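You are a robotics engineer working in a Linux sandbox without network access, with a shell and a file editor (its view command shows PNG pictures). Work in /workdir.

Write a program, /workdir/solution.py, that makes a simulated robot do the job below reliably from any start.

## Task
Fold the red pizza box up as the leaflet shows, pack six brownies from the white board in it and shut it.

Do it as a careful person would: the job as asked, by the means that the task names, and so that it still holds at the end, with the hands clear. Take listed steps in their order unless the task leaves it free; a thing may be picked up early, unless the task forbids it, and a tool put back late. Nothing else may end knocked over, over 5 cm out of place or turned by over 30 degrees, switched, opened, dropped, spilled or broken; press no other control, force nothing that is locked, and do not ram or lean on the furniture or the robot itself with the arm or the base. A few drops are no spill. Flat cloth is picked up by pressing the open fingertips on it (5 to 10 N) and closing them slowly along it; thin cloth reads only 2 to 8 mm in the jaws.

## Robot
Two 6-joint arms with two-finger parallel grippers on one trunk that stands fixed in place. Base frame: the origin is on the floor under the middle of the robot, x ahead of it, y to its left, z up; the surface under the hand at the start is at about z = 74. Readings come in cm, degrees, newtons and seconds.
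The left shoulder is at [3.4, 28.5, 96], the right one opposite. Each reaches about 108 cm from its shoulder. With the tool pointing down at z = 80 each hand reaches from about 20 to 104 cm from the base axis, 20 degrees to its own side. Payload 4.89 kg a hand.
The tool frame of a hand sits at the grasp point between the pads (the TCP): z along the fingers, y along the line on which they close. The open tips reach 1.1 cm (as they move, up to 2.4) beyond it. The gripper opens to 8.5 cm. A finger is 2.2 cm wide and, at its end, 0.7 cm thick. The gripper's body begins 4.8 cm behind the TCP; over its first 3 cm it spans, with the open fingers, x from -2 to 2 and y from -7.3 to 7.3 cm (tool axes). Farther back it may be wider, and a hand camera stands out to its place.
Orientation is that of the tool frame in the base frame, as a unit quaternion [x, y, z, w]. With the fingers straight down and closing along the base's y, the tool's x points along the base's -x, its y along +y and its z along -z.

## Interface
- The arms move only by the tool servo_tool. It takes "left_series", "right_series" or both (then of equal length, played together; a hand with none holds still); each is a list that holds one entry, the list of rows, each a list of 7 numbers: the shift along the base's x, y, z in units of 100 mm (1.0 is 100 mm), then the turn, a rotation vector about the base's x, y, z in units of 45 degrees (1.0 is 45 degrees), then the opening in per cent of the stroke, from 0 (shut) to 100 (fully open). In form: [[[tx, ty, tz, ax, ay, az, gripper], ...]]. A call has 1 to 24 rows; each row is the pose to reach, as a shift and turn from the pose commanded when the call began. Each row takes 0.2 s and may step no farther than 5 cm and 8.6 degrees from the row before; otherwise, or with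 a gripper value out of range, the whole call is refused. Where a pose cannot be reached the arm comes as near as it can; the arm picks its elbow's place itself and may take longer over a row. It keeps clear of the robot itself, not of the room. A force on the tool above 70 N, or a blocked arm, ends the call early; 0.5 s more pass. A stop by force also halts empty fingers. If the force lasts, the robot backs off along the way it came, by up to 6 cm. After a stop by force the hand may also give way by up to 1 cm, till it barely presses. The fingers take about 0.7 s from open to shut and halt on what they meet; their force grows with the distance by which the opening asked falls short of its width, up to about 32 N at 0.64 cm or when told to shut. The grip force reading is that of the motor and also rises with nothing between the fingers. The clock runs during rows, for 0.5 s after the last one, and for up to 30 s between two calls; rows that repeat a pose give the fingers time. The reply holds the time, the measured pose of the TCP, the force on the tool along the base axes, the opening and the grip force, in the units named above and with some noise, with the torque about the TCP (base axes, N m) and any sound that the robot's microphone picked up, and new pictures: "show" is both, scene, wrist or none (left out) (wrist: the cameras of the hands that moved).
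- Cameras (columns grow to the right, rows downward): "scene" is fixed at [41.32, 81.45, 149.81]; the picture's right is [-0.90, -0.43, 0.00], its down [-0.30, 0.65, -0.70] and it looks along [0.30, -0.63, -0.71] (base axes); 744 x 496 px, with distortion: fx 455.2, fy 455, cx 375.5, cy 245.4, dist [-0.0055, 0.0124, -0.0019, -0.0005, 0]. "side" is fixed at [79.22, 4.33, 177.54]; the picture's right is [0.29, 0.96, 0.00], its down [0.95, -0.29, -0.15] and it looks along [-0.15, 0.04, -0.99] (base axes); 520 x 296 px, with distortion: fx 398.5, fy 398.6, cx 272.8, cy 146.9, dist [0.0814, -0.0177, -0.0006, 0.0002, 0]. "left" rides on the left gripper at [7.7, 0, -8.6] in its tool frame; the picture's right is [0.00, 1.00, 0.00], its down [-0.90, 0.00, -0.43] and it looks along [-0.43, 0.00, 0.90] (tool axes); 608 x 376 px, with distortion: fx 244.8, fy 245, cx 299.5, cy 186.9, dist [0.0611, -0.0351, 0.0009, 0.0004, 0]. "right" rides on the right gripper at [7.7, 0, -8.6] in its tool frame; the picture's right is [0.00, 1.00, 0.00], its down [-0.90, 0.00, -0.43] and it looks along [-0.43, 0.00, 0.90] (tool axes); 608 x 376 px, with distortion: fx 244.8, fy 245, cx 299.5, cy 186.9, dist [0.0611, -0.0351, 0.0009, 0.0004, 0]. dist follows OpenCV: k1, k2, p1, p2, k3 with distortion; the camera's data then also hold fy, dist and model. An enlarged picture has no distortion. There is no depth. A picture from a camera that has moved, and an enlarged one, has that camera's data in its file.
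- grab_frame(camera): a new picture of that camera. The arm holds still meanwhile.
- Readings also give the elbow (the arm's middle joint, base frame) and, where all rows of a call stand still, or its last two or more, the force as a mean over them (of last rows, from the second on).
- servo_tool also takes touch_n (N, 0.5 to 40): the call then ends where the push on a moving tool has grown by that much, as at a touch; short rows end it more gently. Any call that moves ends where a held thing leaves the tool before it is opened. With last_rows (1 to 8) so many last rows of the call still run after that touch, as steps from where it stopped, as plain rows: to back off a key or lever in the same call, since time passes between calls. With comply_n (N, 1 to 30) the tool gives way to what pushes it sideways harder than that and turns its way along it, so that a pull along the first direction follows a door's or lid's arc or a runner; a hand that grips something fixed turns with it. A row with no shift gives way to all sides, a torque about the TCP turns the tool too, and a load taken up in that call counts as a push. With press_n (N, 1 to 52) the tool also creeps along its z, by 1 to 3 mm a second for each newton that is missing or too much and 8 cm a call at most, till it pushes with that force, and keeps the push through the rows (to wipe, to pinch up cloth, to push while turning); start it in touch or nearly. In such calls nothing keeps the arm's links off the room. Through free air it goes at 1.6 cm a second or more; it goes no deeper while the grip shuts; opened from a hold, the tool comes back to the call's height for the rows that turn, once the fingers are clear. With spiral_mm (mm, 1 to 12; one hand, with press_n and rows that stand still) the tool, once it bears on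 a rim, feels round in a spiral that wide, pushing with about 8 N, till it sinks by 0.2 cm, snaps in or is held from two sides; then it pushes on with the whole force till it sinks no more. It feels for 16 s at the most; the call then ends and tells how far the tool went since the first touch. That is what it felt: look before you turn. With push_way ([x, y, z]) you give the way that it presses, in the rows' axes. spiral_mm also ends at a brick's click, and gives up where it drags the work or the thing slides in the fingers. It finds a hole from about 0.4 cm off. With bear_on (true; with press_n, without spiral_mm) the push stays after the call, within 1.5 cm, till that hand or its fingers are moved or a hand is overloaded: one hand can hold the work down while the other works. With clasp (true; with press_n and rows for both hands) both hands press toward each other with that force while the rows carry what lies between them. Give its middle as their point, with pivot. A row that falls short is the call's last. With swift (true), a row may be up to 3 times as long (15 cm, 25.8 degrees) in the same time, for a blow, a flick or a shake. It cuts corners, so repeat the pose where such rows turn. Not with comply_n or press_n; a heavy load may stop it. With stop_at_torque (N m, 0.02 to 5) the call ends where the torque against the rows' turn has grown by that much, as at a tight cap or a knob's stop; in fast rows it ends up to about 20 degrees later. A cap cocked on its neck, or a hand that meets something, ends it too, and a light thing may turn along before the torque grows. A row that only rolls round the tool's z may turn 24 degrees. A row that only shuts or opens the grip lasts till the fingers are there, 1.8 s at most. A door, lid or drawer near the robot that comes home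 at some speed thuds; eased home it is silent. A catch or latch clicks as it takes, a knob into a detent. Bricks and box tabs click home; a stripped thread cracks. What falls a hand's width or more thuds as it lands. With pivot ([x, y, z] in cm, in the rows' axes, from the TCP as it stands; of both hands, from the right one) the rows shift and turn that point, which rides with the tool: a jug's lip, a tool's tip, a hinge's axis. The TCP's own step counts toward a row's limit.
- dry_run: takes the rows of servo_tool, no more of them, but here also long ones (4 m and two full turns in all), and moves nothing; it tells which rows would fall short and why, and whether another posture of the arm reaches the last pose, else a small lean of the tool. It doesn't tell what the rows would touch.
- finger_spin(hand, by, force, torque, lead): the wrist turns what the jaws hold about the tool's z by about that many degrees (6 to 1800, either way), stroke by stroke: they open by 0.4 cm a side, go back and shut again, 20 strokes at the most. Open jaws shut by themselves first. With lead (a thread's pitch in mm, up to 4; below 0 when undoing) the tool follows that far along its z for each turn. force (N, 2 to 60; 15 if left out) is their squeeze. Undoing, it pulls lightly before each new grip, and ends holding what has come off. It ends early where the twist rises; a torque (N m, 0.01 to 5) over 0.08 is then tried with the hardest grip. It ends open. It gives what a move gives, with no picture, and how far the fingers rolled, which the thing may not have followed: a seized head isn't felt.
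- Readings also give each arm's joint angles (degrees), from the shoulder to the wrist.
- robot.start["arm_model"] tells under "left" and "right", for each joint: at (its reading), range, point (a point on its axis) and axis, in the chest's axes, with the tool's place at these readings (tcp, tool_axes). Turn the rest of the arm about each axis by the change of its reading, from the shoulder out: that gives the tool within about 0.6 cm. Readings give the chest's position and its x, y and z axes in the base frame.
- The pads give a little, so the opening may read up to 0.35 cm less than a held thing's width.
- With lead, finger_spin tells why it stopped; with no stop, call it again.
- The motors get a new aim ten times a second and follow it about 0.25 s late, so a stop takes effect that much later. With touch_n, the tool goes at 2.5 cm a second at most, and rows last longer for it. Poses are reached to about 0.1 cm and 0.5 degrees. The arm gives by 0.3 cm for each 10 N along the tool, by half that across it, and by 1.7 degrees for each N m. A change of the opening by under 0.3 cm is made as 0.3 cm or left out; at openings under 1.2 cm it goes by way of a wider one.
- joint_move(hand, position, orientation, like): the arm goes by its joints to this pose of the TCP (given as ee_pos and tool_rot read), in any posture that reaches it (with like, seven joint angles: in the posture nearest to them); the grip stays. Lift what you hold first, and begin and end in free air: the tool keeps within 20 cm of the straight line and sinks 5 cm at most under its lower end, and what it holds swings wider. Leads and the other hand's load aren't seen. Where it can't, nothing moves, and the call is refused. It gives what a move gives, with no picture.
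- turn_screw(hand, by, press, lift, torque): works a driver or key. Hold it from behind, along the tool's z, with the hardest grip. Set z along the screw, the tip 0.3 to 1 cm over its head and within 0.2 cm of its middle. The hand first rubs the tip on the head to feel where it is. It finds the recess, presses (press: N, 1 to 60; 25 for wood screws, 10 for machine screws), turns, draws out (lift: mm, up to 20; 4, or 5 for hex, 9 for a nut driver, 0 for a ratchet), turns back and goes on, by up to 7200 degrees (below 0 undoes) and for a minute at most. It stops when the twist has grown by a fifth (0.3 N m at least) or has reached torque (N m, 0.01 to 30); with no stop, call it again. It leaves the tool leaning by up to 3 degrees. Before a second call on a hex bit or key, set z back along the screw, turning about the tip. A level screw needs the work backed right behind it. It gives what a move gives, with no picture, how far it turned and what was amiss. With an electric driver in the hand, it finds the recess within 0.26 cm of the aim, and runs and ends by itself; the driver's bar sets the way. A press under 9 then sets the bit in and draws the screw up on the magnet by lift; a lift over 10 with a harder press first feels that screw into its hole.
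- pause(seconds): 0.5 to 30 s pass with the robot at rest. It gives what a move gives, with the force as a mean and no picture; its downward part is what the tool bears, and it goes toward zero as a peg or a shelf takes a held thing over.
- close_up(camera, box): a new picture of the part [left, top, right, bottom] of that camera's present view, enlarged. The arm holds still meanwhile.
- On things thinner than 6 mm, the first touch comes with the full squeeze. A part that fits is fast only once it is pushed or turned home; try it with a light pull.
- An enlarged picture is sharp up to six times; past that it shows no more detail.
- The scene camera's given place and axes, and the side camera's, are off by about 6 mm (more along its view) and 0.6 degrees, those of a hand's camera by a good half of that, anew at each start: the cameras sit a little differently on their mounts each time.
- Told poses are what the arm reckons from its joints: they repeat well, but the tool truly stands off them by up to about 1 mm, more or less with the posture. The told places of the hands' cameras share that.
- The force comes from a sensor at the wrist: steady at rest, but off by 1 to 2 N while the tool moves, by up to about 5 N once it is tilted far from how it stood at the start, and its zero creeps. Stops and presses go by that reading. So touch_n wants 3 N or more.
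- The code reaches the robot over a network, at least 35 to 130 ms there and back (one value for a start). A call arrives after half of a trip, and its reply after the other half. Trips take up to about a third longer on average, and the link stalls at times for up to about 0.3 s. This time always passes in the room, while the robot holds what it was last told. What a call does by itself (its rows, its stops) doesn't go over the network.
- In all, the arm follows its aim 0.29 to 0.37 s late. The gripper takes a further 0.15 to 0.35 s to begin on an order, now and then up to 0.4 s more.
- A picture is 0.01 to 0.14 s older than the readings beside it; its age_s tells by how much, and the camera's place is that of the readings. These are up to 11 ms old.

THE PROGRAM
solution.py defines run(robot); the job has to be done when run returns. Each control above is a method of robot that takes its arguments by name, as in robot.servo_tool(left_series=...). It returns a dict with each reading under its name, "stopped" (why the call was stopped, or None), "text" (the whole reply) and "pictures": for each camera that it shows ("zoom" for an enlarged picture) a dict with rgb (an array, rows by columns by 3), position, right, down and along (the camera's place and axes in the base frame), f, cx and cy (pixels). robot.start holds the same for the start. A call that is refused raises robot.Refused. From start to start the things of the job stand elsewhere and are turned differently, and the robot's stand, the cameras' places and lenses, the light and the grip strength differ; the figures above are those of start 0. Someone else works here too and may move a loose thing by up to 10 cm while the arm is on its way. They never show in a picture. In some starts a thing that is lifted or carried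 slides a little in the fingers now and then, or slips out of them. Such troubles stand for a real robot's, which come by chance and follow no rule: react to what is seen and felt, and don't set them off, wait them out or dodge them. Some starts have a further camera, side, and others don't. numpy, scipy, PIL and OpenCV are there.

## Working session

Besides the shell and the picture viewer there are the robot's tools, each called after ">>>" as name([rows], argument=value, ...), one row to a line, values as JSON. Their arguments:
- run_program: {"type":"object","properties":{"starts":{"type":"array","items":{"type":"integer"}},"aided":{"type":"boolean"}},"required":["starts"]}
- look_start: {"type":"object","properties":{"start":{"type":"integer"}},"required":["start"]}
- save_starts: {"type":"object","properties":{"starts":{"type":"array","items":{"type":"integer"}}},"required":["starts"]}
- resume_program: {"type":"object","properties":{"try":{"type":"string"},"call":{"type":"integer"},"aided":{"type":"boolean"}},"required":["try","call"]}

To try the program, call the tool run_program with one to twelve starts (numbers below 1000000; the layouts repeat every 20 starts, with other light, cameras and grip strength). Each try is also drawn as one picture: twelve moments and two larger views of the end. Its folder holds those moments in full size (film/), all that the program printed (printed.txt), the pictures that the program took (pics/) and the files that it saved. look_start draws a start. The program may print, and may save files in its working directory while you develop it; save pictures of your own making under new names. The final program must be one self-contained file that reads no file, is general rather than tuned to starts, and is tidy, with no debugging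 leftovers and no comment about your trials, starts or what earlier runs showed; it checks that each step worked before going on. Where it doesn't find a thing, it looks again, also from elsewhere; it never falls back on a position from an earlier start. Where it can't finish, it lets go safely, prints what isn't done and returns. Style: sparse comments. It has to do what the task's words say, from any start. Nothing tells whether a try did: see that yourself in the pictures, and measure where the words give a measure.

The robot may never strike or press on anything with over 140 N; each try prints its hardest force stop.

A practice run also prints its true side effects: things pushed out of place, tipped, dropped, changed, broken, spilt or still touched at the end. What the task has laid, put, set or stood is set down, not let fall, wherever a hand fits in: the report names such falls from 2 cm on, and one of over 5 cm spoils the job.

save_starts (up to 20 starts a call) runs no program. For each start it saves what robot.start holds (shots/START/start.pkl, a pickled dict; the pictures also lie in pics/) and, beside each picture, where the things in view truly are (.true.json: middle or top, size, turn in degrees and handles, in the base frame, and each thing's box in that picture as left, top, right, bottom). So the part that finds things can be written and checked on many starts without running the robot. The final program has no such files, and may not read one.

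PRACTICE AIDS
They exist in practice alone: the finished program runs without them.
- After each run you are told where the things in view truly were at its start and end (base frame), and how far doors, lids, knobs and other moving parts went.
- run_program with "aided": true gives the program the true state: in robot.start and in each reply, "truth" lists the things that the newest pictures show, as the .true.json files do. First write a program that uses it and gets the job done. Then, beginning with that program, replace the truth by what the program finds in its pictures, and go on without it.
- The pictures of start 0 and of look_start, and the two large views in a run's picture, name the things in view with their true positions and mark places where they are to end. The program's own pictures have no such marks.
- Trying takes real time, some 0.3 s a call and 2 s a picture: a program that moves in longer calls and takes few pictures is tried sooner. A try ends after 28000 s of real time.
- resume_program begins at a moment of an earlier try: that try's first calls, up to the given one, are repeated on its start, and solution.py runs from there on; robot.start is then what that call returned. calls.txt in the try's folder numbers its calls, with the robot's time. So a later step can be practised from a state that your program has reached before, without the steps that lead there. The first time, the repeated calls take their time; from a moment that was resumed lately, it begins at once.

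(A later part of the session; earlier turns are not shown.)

```bash
cd /workdir && cat b.sh && cat src/core.py && cat src/dev.py
```

```text
#!/bin/bash
cd /workdir; cat src/core.py $(ls src/see.py 2>/dev/null) src/fold.py $(ls src/fold2.py 2>/dev/null) src/dev.py src/$1.py > solution.py; python3 -m py_compile solution.py; date
import re
from collections import namedtuple

import cv2
import numpy as np
from scipy.spatial.transform import Rotation

X, Y, Z = np.eye(3)
HANDS = ('left', 'right')
STROKE = 8.5
PAD = 0.68          # thickness of a finger's end
CARD = 0.3


class Failed(Exception):
    pass


def turn(axis, degrees):
    axis = np.asarray(axis, float)
    return Rotation.from_rotvec(axis / np.linalg.norm(axis) * degrees, degrees=True)


def cosd(a):
    return np.cos(np.radians(a))


def sind(a):
    return np.sin(np.radians(a))


def upright(closing, toward=None, lean=0.0):
    """Fingers down, closing along a level direction, the hand leaning toward another."""
    q = Rotation.from_matrix(np.column_stack([np.cross(closing, -Z), closing, -Z]))
    return turn(np.cross(Z, toward), lean) * q if lean else q


def tip_reach(opening):
    """How far the fingertips stand beyond the TCP."""
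    return np.sqrt(5.7 ** 2 - (opening / 2 - 0.55) ** 2) - 3.28


def pose(point, q, opening=0.0, side=0.0):
    """The pose that puts the fingertips' end, `side` cm along the closing line, at a point."""
    return np.asarray(point) - q.apply([0, side, tip_reach(opening)]), q, opening


def steps(start, end, step=4.5, angle=8.2):
    (p0, q0, _), (p1, q1, opening) = start, end
    swing = (q1 * q0.inv()).as_rotvec(degrees=True)
    n = int(max(np.linalg.norm(p1 - p0) / step, np.linalg.norm(swing) / angle)) + 1
    return [(p0 + (p1 - p0) * k / n, Rotation.from_rotvec(swing * k / n, degrees=True) * q0, opening)
            for k in range(1, n + 1)]


class Arms:
    """Absolute poses (position, rotation, opening) on top of the robot's relative rows."""

    def __init__(self, robot):
        self.robot, self.reading = robot, robot.start
        self.aim = {h: (*self.unloaded(h), min(self.opening(h), STROKE)) for h in HANDS}
        self.unsure = set(HANDS)
        self.carrying, self.clicks = False, 0

    def measured(self, hand):
        return (np.array(self.reading[hand + '_ee_pos'], float),
                Rotation.from_quat(self.reading[hand + '_tool_rot']))

    def unloaded(self, hand):
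        """The pose that the arm is told: the measured one less what it gives under its load."""
        (p, q), force = self.measured(hand), self.force(hand)
        if np.linalg.norm(force) < 4:
            return p, q
        along = q.apply(Z)
        twist = Rotation.from_rotvec(-1.7 * np.array(self.reading[hand + '_torque']), degrees=True)
        return p - 0.015 * (force + (force @ along) * along), twist * q

    def opening(self, hand):
        return self.reading[hand + '_opening']

    def force(self, hand):
        return np.array(self.reading[hand + '_force'], float)

    def tip(self, hand, side=0.0):
        p, q = self.measured(hand)
        return p + q.apply([0, side, tip_reach(self.aim[hand][2])])

    def route(self, hand, poses, step=4.5):
        rows, last = [], self.aim[hand]
        for target in poses:
            rows += steps(last, target, step)
            last = target
        return rows

    def play(self, paths, **options):
        """Runs rows for one hand or both; tells whether a touch ended them."""
        while paths:
            done, series, ends = min(24, max(map(len, paths.values()))), {}, {}
            for hand, rows in paths.items():
                part = [rows[min(k, len(rows) - 1)] for k in range(done)]
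                p0, q0, _ = self.aim[hand]
                series[hand + '_series'] = [[
                    [*map(float, (p - p0) / 10), *map(float, (q * q0.inv()).as_rotvec(degrees=True) / 45),
                     float(np.clip(opening / STROKE * 100, 0, 100))] for p, q, opening in part]]
                ends[hand] = part[-1]
            self.reading = self.robot.servo_tool(**series, **options)
            self.clicks += sum(line.count('click') for line in self.reading['text'].splitlines() if 'heard' in line)
            stopped = self.reading['stopped']
            self.aim.update(ends)
            if stopped or 'press_n' in options:
                self.unsure.update(HANDS if stopped else ends)
            self.catch_up(ends)
            if stopped and 'left the tool' in stopped and not self.carrying:
                # empty fingers that slide off the card are reported like this too
                row = re.search(r'row (\d+)', stopped)
                done = int(row.group(1)) - 1 if row else 0
            elif stopped and 'touch_n' in options and 'left the tool' not in stopped:
                return True
            elif stopped:
                raise Failed(stopped)
            if done >= max(map(len, paths.values())):
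                break
            paths = {hand: self.route(hand, rows[min(done, len(rows) - 1):]) for hand, rows in paths.items()}
        return False

    def catch_up(self, moved):
        """Takes over where the arms are really told to be, after a stop, a press or a pose out of reach."""
        for hand in HANDS:
            free = np.linalg.norm(self.force(hand)) < 4
            short = hand in moved and free and np.linalg.norm(self.measured(hand)[0] - self.aim[hand][0]) > 0.45
            if short and hand not in self.unsure:
                self.wait(0.5)
                short = np.linalg.norm(self.measured(hand)[0] - self.aim[hand][0]) > 0.45
                note('SHORT' if short else 'late', hand, self.reading['time'], self.measured(hand)[0] - self.aim[hand][0], self.aim[hand][0])
            if short or hand in self.unsure:
                self.aim[hand] = (*self.unloaded(hand), self.aim[hand][2])
            if free:
                self.unsure.discard(hand)

    def together(self, *stations):
        """Both hands go through these pairs of poses, in step."""
        paths, last = {hand: [] for hand in HANDS}, self.aim
        for station in stations:
            parts = {hand: steps(last[hand], station[hand]) for hand in HANDS}
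            count = max(map(len, parts.values()))
            for hand in HANDS:
                paths[hand] += parts[hand] + parts[hand][-1:] * (count - len(parts[hand]))
            last = station
        self.play(paths)

    def grip(self, hand, opening):
        self.play({hand: [(*self.aim[hand][:2], opening)]})

    def press(self, hand, newtons, rows, **options):
        self.play({hand: [self.aim[hand]] * rows}, press_n=newtons, push_way=[0, 0, -1], **options)

    def move(self, hand, *poses, step=4.5, **options):
        return self.play({hand: self.route(hand, poses, step)}, **options)

    def shifted(self, hand, by):
        p, q, opening = self.aim[hand]
        return p + by, q, opening

    def wait(self, seconds):
        self.reading = self.robot.pause(seconds=seconds)


class Frame:
    """The box: origin under the middle of its floor, u across it, v toward the lid."""

    def __init__(self, x, y, yaw, z):
        self.origin, self.yaw = np.array([x, y, z], float), yaw
        self.u, self.v = turn(Z, yaw).apply([X, Y])

    def at(self, u, v, z=0.0):
        return self.origin + u * self.u + v * self.v + z * Z

    def local(self, point):
        return (np.asarray(point) - self.origin) @ np.column_stack([self.u, self.v, Z])


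    def apart(self, other):
        """How far the corners of the floor lie from those of another frame, at most."""
        return max(np.linalg.norm(self.at(u, v) - other.at(u, v)) for u in (-10, 10) for v in (-10, 10))


import os, pickle, time, traceback
np.set_printoptions(precision=2, suppress=True, linewidth=200)
_LOG = open('log.txt', 'w', buffering=1)
START = int(re.search(r'start(\d+)', os.getcwd()).group(1))
_NAMES = {'left side': 'near wall', 'right side': 'far wall', 'left front ear': 'near front ear', 'right front ear': 'far front ear', 'left back ear': 'near back ear', 'right back ear': 'far back ear', 'front wall': 'front', 'wall top': 'top', 'inner wall': 'inner', 'back wall': 'back', 'lid': 'lid', 'left lid wing': 'near wing', 'right lid wing': 'far wing', 'lid flap': 'flap'}
def _abbr(n): return ''.join(w[0] for w in n.split()).upper() + ('g' if 'wing' in n else '') if ' ' in n else n
def note(*a): print('   ', *[np.round(x, 2) if isinstance(x, (float, np.ndarray)) else x for x in a], file=_LOG)
_print = print
def print(*a, **k):
    _print(*a, **k)
    if 'file' not in k: _print('  !!', *a, file=_LOG)
def _proj(c, P):
    d = np.asarray(P, float) - c['position']; z = max(d @ c['along'], 1e-3)
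    return c['cx'] + c['f'] * (d @ c['right']) / z, c['cy'] + c['f'] * (d @ c['down']) / z
def _true(truth):
    T = {t['name']: t for t in truth or []}
    return T.get('red pizza box'), {_NAMES[k[14:]]: t['now'] for k, t in T.items() if k.startswith('red') and k[14:] in _NAMES and 'now' in t}
_Job = Job
class Job(_Job):
    snaps, cam, half, nview = True, 'scene', 17, 0
    def log(self, tag, hand):
        a = self.arms; b = self.box; r = a.reading; M = np.column_stack([b.u, b.v, Z])
        extra = [l[:100] for l in r['text'].split('\n')[1:] if 'heard' in l]
        print(f"{r['time']:.0f} {tag} {hand[0]} tip={b.local(a.tip(hand))} F={np.round(a.force(hand) @ M,1)} op={a.opening(hand)} gf={r[hand+'_finger_force']} oF={np.round(a.force(HANDS[hand=='left']) @ M,0)}", (r['stopped'] or '')[:60], *extra, file=_LOG)
    def view(self, hand):
        r = self.robot.grab_frame(camera=hand); p = r['pictures'][hand]; self.nview += 1
        v = View(hand, p, self.mounts[hand]); v.truth, v.n = r.get('truth'), self.nview
        q = dict(p); q['png'] = cv2.imencode('.png', q.pop('rgb')[..., ::-1])[1]
        state = dict(box=self.box and (*self.box.origin[:2], self.box.yaw), angles=self.angles, fixed=self.fixed, mounts=self.mounts, edge=self.edge, board=self.board, board_reach=self.board_reach, holder=self.holder)
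        pickle.dump(dict(hand=hand, pic=q, truth=v.truth, state=state, time=self.arms.reading['time'], aim={h: (a[0], a[1].as_quat(), a[2]) for h, a in self.arms.aim.items()}), open(f'view{self.nview:03d}.pkl', 'wb'))
        return v
    def compare(self, view, m, creases):
        b, ta = _true(view.truth)
        err = '' if b is None else f"err={m.box.origin[:2] - b['centre'][:2]} {m.box.yaw - b['yaw']:.1f}"
        ang = ' '.join(f"{_abbr(n)}={m.angles[n]:.0f}/{ta.get(n, float('nan')):.0f}" for n in CREASES if n in creases or abs(m.angles[n] - ta.get(n, m.angles[n])) > 5)
        print(f"{self.arms.reading['time']:.0f} look#{view.n} {view.hand[0]} {m.box.origin[:2]} {m.box.yaw:.1f} q={m.agreeing}/{m.expected}={m.agreeing / max(1, m.expected):.2f} d={m.doubt:.2f} {err} {ang}", file=_LOG)
    def snap(self, tag, P):
        if not self.snaps: return
        if not hasattr(self, 'cams'): self.cams = self.robot.start.get('pictures', {}).get(self.cam) or self.robot.grab_frame(camera=self.cam)['pictures'][self.cam]; self.nsnap = 0
        c = self.cams; u, v = _proj(c, P); w = self.half * c['f'] / np.linalg.norm(P - c['position'])
        H, W = c['rgb'].shape[:2]; h = w * H / W; u = np.clip(u, w, W - w); v = np.clip(v, h, H - h)
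        r = self.robot.close_up(camera=self.cam, box=[int(max(0, u - w)), int(max(0, v - h)), int(min(W, u + w)), int(min(H, v + h))])
        self.nsnap += 1
        cv2.imwrite(f"s{self.nsnap:02d}_{tag.replace(' ', '_')}.jpg", r['pictures']['zoom']['rgb'][..., ::-1])
        b, ta = _true(r.get('truth'))
        print(f"    [{self.nsnap}] {tag}:", ' '.join(f'{_abbr(n)}={a:.0f}' for n, a in ta.items() if n not in self.fixed), b and (b['centre'], b['yaw'], b['tilt']), file=_LOG)
    def stand_back(self):
        super().stand_back()
        if self.box: self.snap('end', self.box.at(0, 0, 3))

def resumed(robot, path):
    if 'left_ee_pos' not in robot.start:
        robot.start.update({k: v for k, v in robot.pause(seconds=0.5).items() if k != 'pictures'})
    job = Job(robot); d = pickle.load(open(path, 'rb')); s = d['state']
    job.__dict__.update(s); job.box = Frame(*s['box'], TABLE)
    for h in HANDS: job.arms.aim[h] = (*job.arms.aim[h][:2], d['aim'][h][2])
    return job
_run = run
def run(robot):
    try: (globals().get('main') or _run)(robot)
    except Exception: print(traceback.format_exc()); raise
```

```bash
cd /workdir && cat src/fold.py
```

```text
SHOULDER = {'left': np.array([6, 42, 96]), 'right': np.array([6, -42, 96])}
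SIDES = {-1: 'near', 1: 'far'}
LEAN = 15
FINGER = np.array([(0, 0), (0, 0.65), (0.42, 0.65), (0.67, 1.1), (0.67, 3.7)])  # its back: out and up from the tip
LATCHED = {'front': 89.5, 'top': 92.5, 'inner': 87.0, 'near wall': 89.5, 'far wall': 89.5,
           'near front ear': 90.0, 'far front ear': 90.0}
SHUT = {'back': 90.0, 'lid': 91.0, 'near wing': 88.0, 'far wing': 88.0}
SLOTS = [(u, v) for v in (4.0, -2.9) for u in (5.4, 0.0, -5.4)]
SQUEEZE, WIDE = 4.1, 6.2

Spot = namedtuple('Spot', 'hand u v height yaw')  # where a hand looks from, in the box's frame
OVER_BACK, OVER_FRONT = Spot('left', 0, 16, 22, -90), Spot('right', 0, -14, 18, 0)
OVER_LID, OVER_FLAP = Spot('left', 0, 31, 22, -90), Spot('left', 0, 32, 20, 0)
OVER_FLOOR, OVER_TOP = Spot('right', -2, -8, 18, 0), Spot('left', -2, 8, 24, 0)


def finger_on_flap(angle, length, radius, lean):
    """Where the tip's leading edge is (outward and up from the crease) when the finger backs a flap."""
    along, normal = np.array([cosd(angle), sind(angle)]), np.array([sind(angle), -cosd(angle)])
    shape = np.concatenate([np.linspace(a, b, 12) for a, b in zip(FINGER, FINGER[1:])])
    shape = shape[:, :1] * [-cosd(lean), sind(lean)] + shape[:, 1:] * [sind(lean), cosd(lean)]
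    if angle > 150 + lean:
        shape = shape[:1]
    near = shape[radius + shape @ along <= length]
    return radius * along + (CARD / 2 - (near @ normal).min()) * normal


class Job:
    def __init__(self, robot):
        self.robot, self.arms = robot, Arms(robot)
        self.mounts = {hand: np.zeros(6) for hand in HANDS}
        self.box, self.angles, self.fixed = None, dict.fromkeys(CREASES, 0.0), {}
        self.edge = self.board = self.board_reach = self.holder = None

    # Looking

    def view(self, hand):
        return View(hand, self.robot.grab_frame(camera=hand)['pictures'][hand], self.mounts[hand])

    def locate(self, view, *creases, share=0.55):
        """Updates the box's place and folds from a picture, these creases afresh; tells whether it could."""
        unknown = [name for crease in creases for name in family(crease)]
        springy = [name for name in CREASES if (self.angles[name] or name in creases) and name not in self.fixed]
        matches = []
        for box in (self.box, search(view, self.box, self.angles, 13, range(-36, 37, 4))):
            if matches and box.apart(matches[0].box) < 1.5:
                break
            angles = self.angles
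            if creases:
                rough = fit([view], box, angles, [name for name in springy if name not in unknown], ignored=unknown)
                box, angles = rough.box, dict(rough.angles)
                for crease in creases:
                    angles[crease] = scan(view, box, angles, crease)
            matches.append(fit([view], box, angles, springy, spans=(5, 3, 2) if creases else (14, 7, 3.5, 2)))
        best = max(matches, key=lambda match: match.agreeing)
        self.compare(view, best, creases)
        if best.agreeing < max(40, share * best.expected) or best.doubt > 0.5:
            return False
        self.box = best.box
        self.angles = {name: angle if angle > 3 else 0.0 for name, angle in best.angles.items()}
        return True

    def stance(self, spot):
        closing = turn(Z, self.box.yaw + spot.yaw).apply(Y)
        return pose(self.box.at(spot.u, spot.v, spot.height), upright(closing), STROKE)

    def look(self, spot, *creases):
        """Finds the box from this spot, or else from others near it."""
        away = 1 if spot.hand == 'left' else -1
        for du, dv, up in ((0, 0, 0), (-3, 4, 5), (3, 1, 9), (-6, 7, 12)):
            self.approach(spot.hand, self.stance(spot._replace(u=spot.u + du, v=spot.v + away * dv, height=spot.height + up)))
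            view = self.view(spot.hand)
            if self.locate(view, *creases):
                return view
        raise Failed('the box is not to be seen')

    def note_board(self, found):
        """Keeps the middle of the board and how far it reaches toward the box, going by its brownies."""
        found = [brownie for brownie in found if self.box.local(brownie.foot)[1] < -END_V]
        if len(found) >= 5:
            self.board = np.mean([brownie.foot for brownie in found], 0)
            self.board_reach = max(b.foot[1] + 4.5 * (abs(cosd(b.yaw)) + abs(sind(b.yaw))) for b in found)

    def survey(self):
        """Finds the blank, the table's edge and the board from high up."""
        arms, level = self.arms, TABLE + 34
        arms.together({hand: (np.append(p[:2], max(level, p[2])), q, opening) for hand, (p, q, opening) in arms.aim.items()})
        for dx, dy in ((0, 0), (10, -6), (-6, 8), (14, 8), (4, -14)):
            arms.together({hand: (np.array([44 + dx, y + dy, level]), upright(Y), STROKE) for hand, y in zip(HANDS, (28, -18))})
            left, right = map(self.view, HANDS)
            self.edge = self.edge or table_edge([left, right])
            self.box = search(left, Frame(left.eye[0] + 20, left.eye[1], 0, TABLE), self.angles, 27, range(-60, 61, 4))
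            if self.locate(left):
                self.note_board(brownies(right, right.eye + 20 * X, 32, TABLE + BOARD))
                note('survey', self.edge, self.board, self.board_reach)
                if self.edge and self.board is not None:
                    return
        raise Failed('the flat box, the brownies or the edge of the table are not to be seen')

    def calibrate(self):
        """Learns how the two cameras sit on their mounts, from three pairs of pictures of the blank."""
        pairs = [(Spot('left', -2, 14, 31, 0), Spot('right', -2, -26, 30, 0)),
                 (Spot('left', -2, 18, 25, -30), Spot('right', -2, -17, 23, 15)),
                 (Spot('left', -2, 22, 24, -80), Spot('right', -2, -14, 22, 80))]
        views = []
        for spots in pairs * 3:
            self.arms.together({spot.hand: self.stance(spot._replace(yaw=spot.yaw - self.box.yaw)) for spot in spots})
            before, pair = self.box, [self.view(hand) for hand in HANDS]
            if not self.locate(pair[0]):
                continue
            views = pair + (views if self.box.apart(before) < 1.6 else [])
            if len(views) >= 6:
                match = fit(views, self.box, self.angles, hands=HANDS, spans=(10, 5, 3, 2, 2))
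                self.compare(pair[0], match, ())
                if match.agreeing > 0.72 * match.expected:
                    self.box, self.mounts = match.box, match.mounts
                    return
                views = pair
        raise Failed('the two cameras do not agree about the box')

    # Holding and shifting the box

    def approach(self, hand, target, height=7):
        """Goes to a pose with the fingertips at least this high above the table on the way."""
        (p, q, opening), level = self.arms.aim[hand], TABLE + height + 2.4
        poses = [(np.append(p[:2], level), q, opening)] if p[2] < level - 0.5 else []
        if target[0][2] < level:
            poses.append((np.append(target[0][:2], level), *target[1:]))
        if poses or np.linalg.norm(target[0] - p) > 0.8 or (target[1] * q.inv()).magnitude() > 0.05 or opening != target[2]:
            self.arms.move(hand, *poses, target)

    def close_in(self, go, spot):
        """Brings a hand near the loose box, and again if the box was moved meanwhile."""
        for _ in range(4):
            before = self.box
            go()
            self.look(spot)
            if self.box.apart(before) < 1.2:
                return
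        raise Failed('the box does not stay in its place')

    def bear(self):
        """Lowers the holding hand onto the card and leaves it pressing there."""
        arms, (hand, newtons) = self.arms, self.holder
        if not arms.move(hand, arms.shifted(hand, -1.8 * Z), step=0.45, touch_n=5):
            raise Failed('no card under the holding hand')
        # pressing down, the arm stretches away from its shoulder; drawing it in a little undoes that
        stretch = (arms.aim[hand][0] - SHOULDER[hand]) * [1, 1, 0]
        stretch *= 0.012 * newtons / np.linalg.norm(stretch)
        rows = [arms.shifted(hand, -stretch * share) for share in (0.3, 0.6, 1, 1, 1, 1)]
        arms.play({hand: rows}, press_n=newtons, bear_on=True, push_way=[0, 0, -1])
        self.log('bear', hand)

    def hold(self, hand, v, newtons, lean, spot):
        """Pins the card to the table at a point of its middle line, while the other hand watches."""
        def above(height):
            away = self.box.v * (1 if hand == 'left' else -1)
            return pose(self.box.at(0, v, height + 0.9 * sind(lean)), upright(np.cross(away, Z), away, lean), 3.0)

        self.close_in(lambda: self.approach(hand, above(6.5)), spot)
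        self.arms.move(hand, above(6.5), above(1.2))
        self.holder = hand, newtons
        self.bear()
        self.look(spot)

    def lift_off(self, hand, height=7):
        """Lets go of any card and rises."""
        arms = self.arms
        if self.holder and self.holder[0] == hand:
            self.holder = None
        if arms.aim[hand][2] < 0.1 < arms.opening(hand):
            arms.grip(hand, 3.5)
        if arms.tip(hand)[2] < TABLE + height:
            arms.move(hand, arms.shifted(hand, (TABLE + height - arms.tip(hand)[2]) * Z), step=3)

    def drag(self, hand, goal):
        """Slides the box, which this hand holds by a wall, to another place."""
        arms, box = self.arms, self.box
        (p, q), swing = arms.measured(hand), turn(Z, goal.yaw - box.yaw)
        arms.move(hand, (p, q, 0.0), (goal.origin + swing.apply(p - box.origin), swing * q, 0.0), step=1.5)
        self.box = goal
        self.lift_off(hand)

    def shift_box(self, hand, goal, spot):
        """Takes the near wall in the left hand, or the front wall in the right, till the box stands at the goal."""
        for _ in range(3):
            box = self.box
            if box.apart(goal) < 1.8:
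                return
            if hand == 'left':
                wall = self.angles['near wall']
                grip, q = box.at(-SIDE_U - 2.4 * cosd(wall) + 0.15, 4, 2.4), upright(box.u, -box.u, 10)
            else:
                grip, q = box.at(0, -END_V + 0.3, 2.4), upright(box.v)
            self.approach(hand, pose(grip, q, 4.5))
            self.arms.move(hand, *[pose(grip, q, opening) for opening in (3, 1.5, 0, 0)])
            self.arms.grip(hand, 0)
            self.log('wall held', hand)
            if self.holder:
                self.lift_off(self.holder[0], 8)
            self.drag(hand, goal)
            self.look(spot)
        if self.box.apart(goal) > 4:
            raise Failed('the box cannot be slid to a free place')

    # Folding

    def fold(self, crease, enough, spot, work):
        """Works on a crease till the camera sees it folded far enough."""
        for attempt in range(4):
            try:
                if self.holder and self.arms.force(self.holder[0])[2] < 0.6 * self.holder[1]:
                    self.arms.move(self.holder[0], self.arms.shifted(self.holder[0], Z))
                    self.bear()
                work(attempt)
            except Failed as trouble:
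                print(f'{crease}: {trouble}')
                self.lift_off(spot.hand)
            self.look(spot, crease)
            if self.angles[crease] >= enough:
                return
        raise Failed(f'the crease "{crease}" would not fold')

    def lift_edge(self, hand, hinge, out, closing, length, push):
        """Pushes on a flat flap's cut edge and carries it up by friction. Returns where the hinge is felt to be."""
        arms, side, angle = self.arms, -PAD * np.sign(closing @ out), 32

        def beside(height):
            return pose(hinge + out * (length + 1.1) + (height - CARD / 2) * Z, upright(closing, out, -3), side=side)

        self.approach(hand, beside(0.8))
        arms.move(hand, beside(0.0), step=0.25, touch_n=3)
        self.log('table', hand)
        press = dict(press_n=push, push_way=[float(c) for c in -out])
        for way in (0.8, 0.2, 0.0, 0.0):
            arms.play({hand: [arms.shifted(hand, -way * min(k / 3, 1) * out) for k in range(1, 7)]}, **press)
            self.log('edge', hand)
            if arms.force(hand) @ out > 0.85 * push:
                break
        else:
            raise Failed('no edge to push on')
        start = arms.tip(hand, side) + arms.aim[hand][0] - arms.measured(hand)[0]
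        rows = [pose(start + length * sind(a) * Z - out * length * (1 - cosd(a)),
                     upright(closing, out, np.interp(a, [0, 10, angle], [-3, 0, LEAN])), side=side)
                for a in (0.7, 1.5, 3, 5, 7.5, 10, 13, 16, 20, 24, 28, angle)]
        arms.play({hand: rows}, **press)
        self.log('risen', hand)
        tip = arms.tip(hand, side)
        height = min(tip[2] - hinge[2] + CARD / 2 * cosd(angle), length)
        felt = (tip - hinge) @ out - np.sqrt(length ** 2 - height ** 2)
        note('felt', felt)
        if abs(felt) > 2.0 or arms.force(hand) @ out < 0.3 * push:
            raise Failed('the edge slipped off the finger')
        return hinge + felt * out

    def crease(self, hand, hinge, out, closing, length, push):
        """Carries a flat flap upright by its edge and lets it spring half way back. Returns the felt hinge."""
        hinge = self.lift_edge(hand, hinge, out, closing, length, push)

        def on_edge(a, extra):
            r = length + extra
            point = hinge + (r * cosd(a) + CARD / 2 * sind(a) - 0.4) * out + (r * sind(a) - CARD / 2 * cosd(a)) * Z
            return pose(point, upright(closing, out, LEAN), side=-PAD * np.sign(closing @ out))

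        self.arms.move(hand, *[on_edge(a, -0.25) for a in (42, 52, 62, 72, 82, 82)], on_edge(68, 0.6), on_edge(45, 1.3), on_edge(35, 2.0))
        return hinge

    def fold_flap(self, crease, hinge, out, closing, length, push, peak, seconds):
        """Bends a flap well past its mark with the back of a left finger, since it springs back."""
        arms, side = self.arms, -PAD * np.sign(closing @ out)
        if self.angles[crease] < 22:
            hinge = self.crease('left', hinge, out, closing, length, push)
            poses = []
        else:
            poses = [pose(hinge + (length + 1.5) * out + 7 * Z, upright(closing, out, LEAN), side=side)]
            self.approach('left', poses[0])
        poses.append(pose(hinge + (length + 0.9) * out + 0.6 * Z, upright(closing, out, LEAN), side=side))
        for a in np.linspace(36, peak, int(peak / 10)):
            lean = np.interp(a, [135, 170], [LEAN, 2])
            x, z = finger_on_flap(a, length, length - 1.2, lean)
            poses.append(pose(hinge + x * out + z * Z, upright(closing, out, lean), side=side))
        arms.move('left', *poses)
        self.log('peak', 'left')
        arms.wait(seconds)
        arms.move('left', arms.shifted('left', (6.5 - arms.tip('left')[2] + hinge[2]) * Z), step=1.0)
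< truncated lines 287-422 >
...d in HANDS:
                self.lift_off(hand, 11)
            self.angles.update(top=50.0, inner=50.0)
            self.approach('right', self.stance(OVER_FRONT))
            self.look(OVER_FRONT, 'front', 'inner')
            self.hold('left', 6.5, 30, 20, OVER_FRONT)
        raise Failed('the tabs did not click home')

    def fold_lid_flaps(self):
        def wing(sign, attempt):
            box = self.box
            self.fold_flap(f'{SIDES[sign]} wing', box.at(sign * WING_U, 24, CARD / 2), sign * box.u, box.u, WING, 22, 110, 0.5)

        def flap(attempt):
            box = self.box
            self.fold_flap('flap', box.at(0, LID_V + LID_LENGTH, CARD / 2), box.v, box.v, FLAP, 22, 178 + 2 * attempt, 5)

        goal = Frame(self.edge + 14.3, self.board_reach + 15.8, 0, TABLE)
        self.drag('right', goal)
        self.approach('left', self.stance(OVER_LID), 12)
        self.look(OVER_FLOOR)
        self.shift_box('right', goal, OVER_FLOOR)
        self.hold('right', 18, 45, 30, OVER_LID)
        # the wings are left splayed, so that they wedge the lid shut
        for sign in SIDES:
            self.fold(f'{SIDES[sign]} wing', 45, OVER_LID._replace(u=8 * sign, v=29, height=20), lambda attempt: wing(sign, attempt))
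        self.fold('flap', 95, OVER_FLAP, flap)

    # The lid

    def lid_point(self, wall, lid, radius=LID_LENGTH):
        """A point of the lid's middle line, with the back wall and the lid at these angles to the table."""
        return self.box.at(0, END_V + WALL * cosd(wall) + radius * cosd(lid), CARD / 2 + WALL * sind(wall) + radius * sind(lid))

    def outside(self, angle):
        return sind(angle) * self.box.v - cosd(angle) * Z

    def behind_lid(self, angle, radius=None):
        """The left fingertips against the lid's outer face, when it stands at this angle to the table."""
        q = upright(-self.box.u, self.box.v, np.interp(angle, [40, 170], [50, 8]))
        point = self.lid_point(min(angle, 90), angle, radius or np.interp(angle, [20, 85], [16.5, 11]))
        return pose(point + CARD / 2 * self.outside(angle) - q.apply([1.1, 0, 0]), q)

    def beyond_lid(self, angle, height):
        p, q, opening = self.behind_lid(angle)
        return p + 7 * self.box.v + height * Z, q, opening

    def lift_lid(self):
        """Lifts the lid by its flap, so that it stays up far enough for a finger to get under it."""
        arms, box = self.arms, self.box

        def on_flap(a, opening=0.0, depth=1.3):
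            lid = a + min(a / 4, 4)
            along = cosd(lid + 100) * box.v + sind(lid + 100) * Z
            return pose(self.lid_point(a, lid) + depth * along, upright(box.v, -box.v, lid + 10), opening)

        self.approach('left', on_flap(0, 4.0, 5.5), 6)
        arms.move('left', on_flap(0, 4.0), on_flap(0, 2.5), on_flap(0, 1.0), on_flap(0))
        arms.grip('left', 0)
        arms.move('left', *map(on_flap, np.linspace(0, 55, 10)[1:]), *[on_flap(55)] * 15)
        self.log('lid lifted', 'left')
        held = arms.opening('left') > 0.12
        arms.move('left', *map(on_flap, np.linspace(49, 22, 5)), *[on_flap(22, 3.0)] * 4, on_flap(22, 3.0, 7))
        return held

    def raise_lid(self):
        arms = self.arms
        for _ in range(3):
            if self.angles['back'] < 12:
                self.lift_off('right')
                self.hold('right', -3, 22, 35, OVER_FLAP)
                if not self.lift_lid():
                    self.look(OVER_FLAP._replace(height=26), 'back')
                    continue
            arms.move('left', self.beyond_lid(6, 17), self.beyond_lid(6, 1), *map(self.behind_lid, np.linspace(6, 122, 17)))
            self.log('lid up', 'left')
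            arms.wait(6)
            arms.move('left', *map(self.behind_lid, np.linspace(110, 40, 8)), self.beyond_lid(40, 3), self.beyond_lid(25, 22))
            self.lift_off('right')
            self.angles.update(back=39.0, lid=12.0)
            self.look(OVER_FLOOR, 'back')
            if self.angles['back'] >= 28:
                return
        raise Failed('the back wall would not come up')

    def on_wing(self, angle, offset, radius=12.0):
        """A corner of the shut right fingers beside the near wing, `offset` out from its crease."""
        box = self.box
        q = upright(cosd(20) * box.v - sind(20) * box.u, -0.6 * box.u - 0.8 * box.v, 35)
        point = self.lid_point(90, angle, radius) - (WING_U + offset) * box.u - 2.2 * self.outside(angle)
        return pose(point - q.apply([-1.1, -PAD, 0]), q)

    def at_corner(self, angle, inset, twist=29, radius=12.0):
        """One left finger behind the lid, `inset` from its far edge; the twist brings the other round to the far wing."""
        box, opening = self.box, 4.8
        q = turn(cosd(angle) * box.v + sind(angle) * Z, -twist) * self.behind_lid(angle)[1]
        point = self.lid_point(90, angle, radius) + (WING_U - inset) * box.u + CARD / 2 * self.outside(angle)
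        return pose(point - q.apply([1.1, 0, 0]), q, opening, opening / 2)

    def lower_lid(self):
        """Tips the lid forward, squeezes both wings in between the walls and presses it down."""
        arms, behind, corner = self.arms, self.behind_lid, self.at_corner

        def wings(angle, offset):
            radius = np.interp(angle, [115, 140], [12, 12.7])
            return {'left': corner(angle, 4.2 - offset, radius=radius), 'right': self.on_wing(angle, offset, radius)}

        def aside(u, v, height):
            return pose(self.box.at(u, v, height), self.on_wing(112, 0)[1])

        low = min(25, max(6, self.angles['back'] - 12))
        self.close_in(lambda: arms.move('left', self.beyond_lid(low, 17), self.beyond_lid(low, 1)), OVER_FLOOR)
        arms.move('right', aside(-17, -4, 16))
        arms.move('left', *map(behind, np.linspace(low, 100, 14)), behind(106, 12))
        self.log('lid up', 'left')
        arms.move('left', corner(108, 7, 0), corner(110, 2.3, 0), corner(112, 2.3), step=2.5)
        self.snap('cradled', self.lid_point(90, 120, 8))
        arms.move('right', self.on_wing(112, 4), self.on_wing(112, 1.9))
        arms.together(*[wings(112, offset) for offset in (1.4, 0.9, 0.4, -0.1, -0.5, -0.8)])
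        self.log('squeezed', 'left')
        self.log('squeezed', 'right')
        self.snap('squeezed', self.lid_point(90, 120, 8))
        arms.together(*[wings(angle, -0.8) for angle in range(116, 157, 4)])
        self.log('carried', 'left')
        self.log('carried', 'right')
        self.snap('carried', self.lid_point(90, 120, 8))
        arms.together(wings(156, 0.5), wings(156, 1.9))
        arms.move('right', self.on_wing(156, 4, 12.7), aside(-15, -12, 12), aside(-10, -24, 18))
        arms.move('left', corner(150, 2.3, 0, 12.7), corner(150, 7, 0, 13), behind(150, 13.5))
        self.snap('over', self.lid_point(90, 120, 8))
        arms.move('left', *[behind(angle, 13.5) for angle in (156, 160, 163, 166, 169, 172, 176, 180)], touch_n=15)
        self.log('lid down', 'left')
        arms.press('left', 12, 6)
        self.log('pressed', 'left')
        self.snap('pressed', self.lid_point(90, 120, 8))
        arms.wait(3)
        arms.move('left', arms.shifted('left', 3 * Z), step=0.75)

    def shut_lid(self):
        for _ in range(3):
            before = dict(self.angles)
            self.lower_lid()
            self.angles.update(SHUT)
            self.approach('left', self.stance(OVER_TOP), 22)
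            self.arms.wait(3)
            if self.locate(self.view('left'), share=0.75) and self.angles['back'] + self.angles['lid'] > 177:
                return
            self.angles = before
            self.look(OVER_FLOOR, 'back', 'lid')
        raise Failed('the lid does not stay shut')

    # Packing

    def is_packed(self, brownie):
        u, v, _ = self.box.local(brownie.foot)
        return abs(u) < SIDE_U - 1 and abs(v) < END_V - 1

    def take_stock(self):
        """The brownies in the box, and those seen outside it."""
        view = self.look(OVER_FLOOR)
        packed = [b for b in brownies(view, self.box.origin, 11, TABLE + CARD) if self.is_packed(b)]
        waiting = [b for b in brownies(view, self.box.at(4, -20), 26, TABLE + BOARD) if not self.is_packed(b)]
        note('stock', len(packed), len(waiting), [(round(b.score, 2), self.box.local(b.foot)[:2].round(1).tolist()) for b in packed + waiting])
        return packed, waiting

    def find_waiting(self):
        for dx, dy in ((1, 0), (-7, 8), (9, -8), (-7, -8), (9, 8)):
            self.approach('right', pose(self.board + [dx, dy, 20], upright(Y), STROKE))
            view = self.view('right')
            waiting = [b for b in brownies(view, view.eye + 8 * X, 28, TABLE + BOARD) if not self.is_packed(b)]
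            if waiting:
                return waiting
        return []

    def gripping(self, brownie, others):
        """The way to hold the hand over a brownie: closing along the box if that leaves room for the fingers."""
        def room(yaw):
            gaps = []
            for finger in brownie.foot + np.outer((-3.8, 3.8), turn(Z, yaw).apply(Y)):
                u, v, _ = self.box.local(finger)
                gaps.append(abs(max(abs(u) - SIDE_U, abs(v) - 9.7)) - 1.5)
                gaps += [np.linalg.norm((finger - b.foot)[:2]) - 3.3 for b in others if np.linalg.norm(b.foot - brownie.foot) > 2.5]
            return min(0.2, *gaps)

        offset = (brownie.yaw - self.box.yaw + 45) % 90 - 45
        yaw = max(self.box.yaw + offset, self.box.yaw + offset - np.copysign(90, offset), key=room)
        return upright(turn(Z, yaw).apply(Y))

    def in_hand(self):
        """The view, and where the held brownie's foot is from the fingertips, in the tool's axes."""
        view, (_, q), tip = self.view('right'), self.arms.measured('right'), self.arms.tip('right')
        for brownie in brownies(view, tip, 3.5, tip[2] - 0.7, 1.8, 0.8):
            offset = q.inv().apply(brownie.foot - tip)
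            note('in hand', brownie.score, offset)
            if abs(offset[0]) < 2 and abs(offset[1]) < 0.8:
                return view, offset
        raise Failed('the brownie is not in the hand')

    def pick(self, brownie, others):
        arms = self.arms
        for _ in range(3):
            above = pose(np.append(brownie.foot[:2], TABLE + 7), self.gripping(brownie, others), WIDE)
            self.approach('right', above)
            view = self.view('right')
            level = TABLE + (CARD if self.is_packed(brownie) else BOARD)
            near = brownies(view, brownie.foot, 13, level)
            if not near:
                raise Failed('the brownie is gone')
            before, brownie = brownie, min(near, key=lambda b: np.linalg.norm(b.foot - brownie.foot))
            note('over', brownie.score, brownie.foot, brownie.foot - before.foot, brownie.yaw)
            if np.linalg.norm((brownie.foot - before.foot)[:2]) < 2:
                break
        foot = np.append(brownie.foot[:2], level)
        p, q, _ = pose(foot + 0.5 * Z, self.gripping(brownie, others), SQUEEZE)
        arms.move('right', (p + 3.2 * Z, q, WIDE), (p, q, WIDE), (p, q, 5.0), step=3)
        arms.grip('right', SQUEEZE)
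        self.log('brownie', 'right')

    def carry(self, slot):
        """Takes the gripped brownie just clear of the front wall and sets it down at a place in the box."""
        arms = self.arms

        def holding(foot, offset, q=None):
            q = upright(self.box.v) if q is None else q
            return pose(foot - q.apply(offset), q, SQUEEZE)

        clear, (p, q, _) = TABLE + 5.8, arms.aim['right']
        arms.carrying = True
        arms.move('right', (p + 2.2 * Z, q, SQUEEZE), step=1.5)
        _, offset = self.in_hand()
        arms.move('right', holding(np.append((arms.tip('right') + q.apply(offset))[:2], clear), offset, q),
                  holding(self.box.at(*slot, 5.8), offset), step=3)
        for _ in range(3):
            before, (view, offset) = self.box, self.in_hand()
            if not self.locate(view, share=0.45) or self.box.apart(before) < 1.2:
                break
            arms.move('right', holding(self.box.at(*slot, 5.8), offset), step=3)
        arms.move('right', *[holding(self.box.at(*slot, CARD + up), offset) for up in (3.5, 1, 0.4, 0.05)], step=3)
        arms.carrying = False
        self.log('set', 'right')
        arms.grip('right', 5.6)
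        arms.move('right', arms.shifted('right', 6.5 * Z), step=3)

    def pack(self):
        def blocks(brownie, slot):
            half = BROWNIE / 2 * (abs(cosd(brownie.yaw - self.box.yaw)) + abs(sind(brownie.yaw - self.box.yaw)))
            return (np.abs(self.box.local(brownie.foot)[:2] - slot) < half + np.array([2.3, 3.4])).all()

        for _ in range(14):
            packed, waiting = self.take_stock()
            if len(packed) >= 6:
                return
            strays = [b for b in packed if sum(blocks(b, slot) for slot in SLOTS) > 1]
            waiting = strays or waiting or self.find_waiting()
            if not waiting:
                continue
            brownie = min(waiting, key=lambda b: np.linalg.norm(b.foot - self.box.origin))
            free = [slot for slot in SLOTS if not any(blocks(b, slot) for b in packed if b is not brownie)]
            if not free:
                raise Failed('no free place in the box')
            try:
                self.pick(brownie, packed + waiting)
                self.carry(free[0])
            except Failed as trouble:
                print(f'brownie: {trouble}')
                self.unhand()
        raise Failed(f'only {len(packed)} brownies are in the box')

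    def unhand(self):
        """Opens the right hand, having set down what may still be in it."""
        arms = self.arms
        if arms.carrying:
            arms.carrying = False
            arms.move('right', arms.shifted('right', (TABLE + 3.7 - arms.tip('right')[2]) * Z), step=0.6, touch_n=3)
            arms.grip('right', WIDE)
        self.lift_off('right')

    def stand_back(self):
        self.unhand()
        for hand in HANDS:
            self.lift_off(hand, 18)


def run(robot):
    job = Job(robot)
    stages = [('finding the box', job.survey), ('measuring it', job.calibrate), ('side walls', job.fold_walls),
              ('ears', job.fold_ears), ('front wall', job.raise_front), ('inner wall and tabs', job.latch_front),
              ('wings and flap of the lid', job.fold_lid_flaps), ('back wall', job.raise_lid),
              ('packing six brownies', job.pack), ('shutting the lid', job.shut_lid)]
    try:
        while stages:
            stages[0][1]()
            stages.pop(0)
        print('The box is folded, packed with six brownies and shut.')
    except (Failed, robot.Refused) as trouble:
        print(f"Stopped: {trouble}. Not done: {', '.join(name for name, _ in stages)}.")
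    try:
        job.stand_back()
    except (Failed, robot.Refused) as trouble:
        print(f'The hands could not be drawn clear: {trouble}')
```

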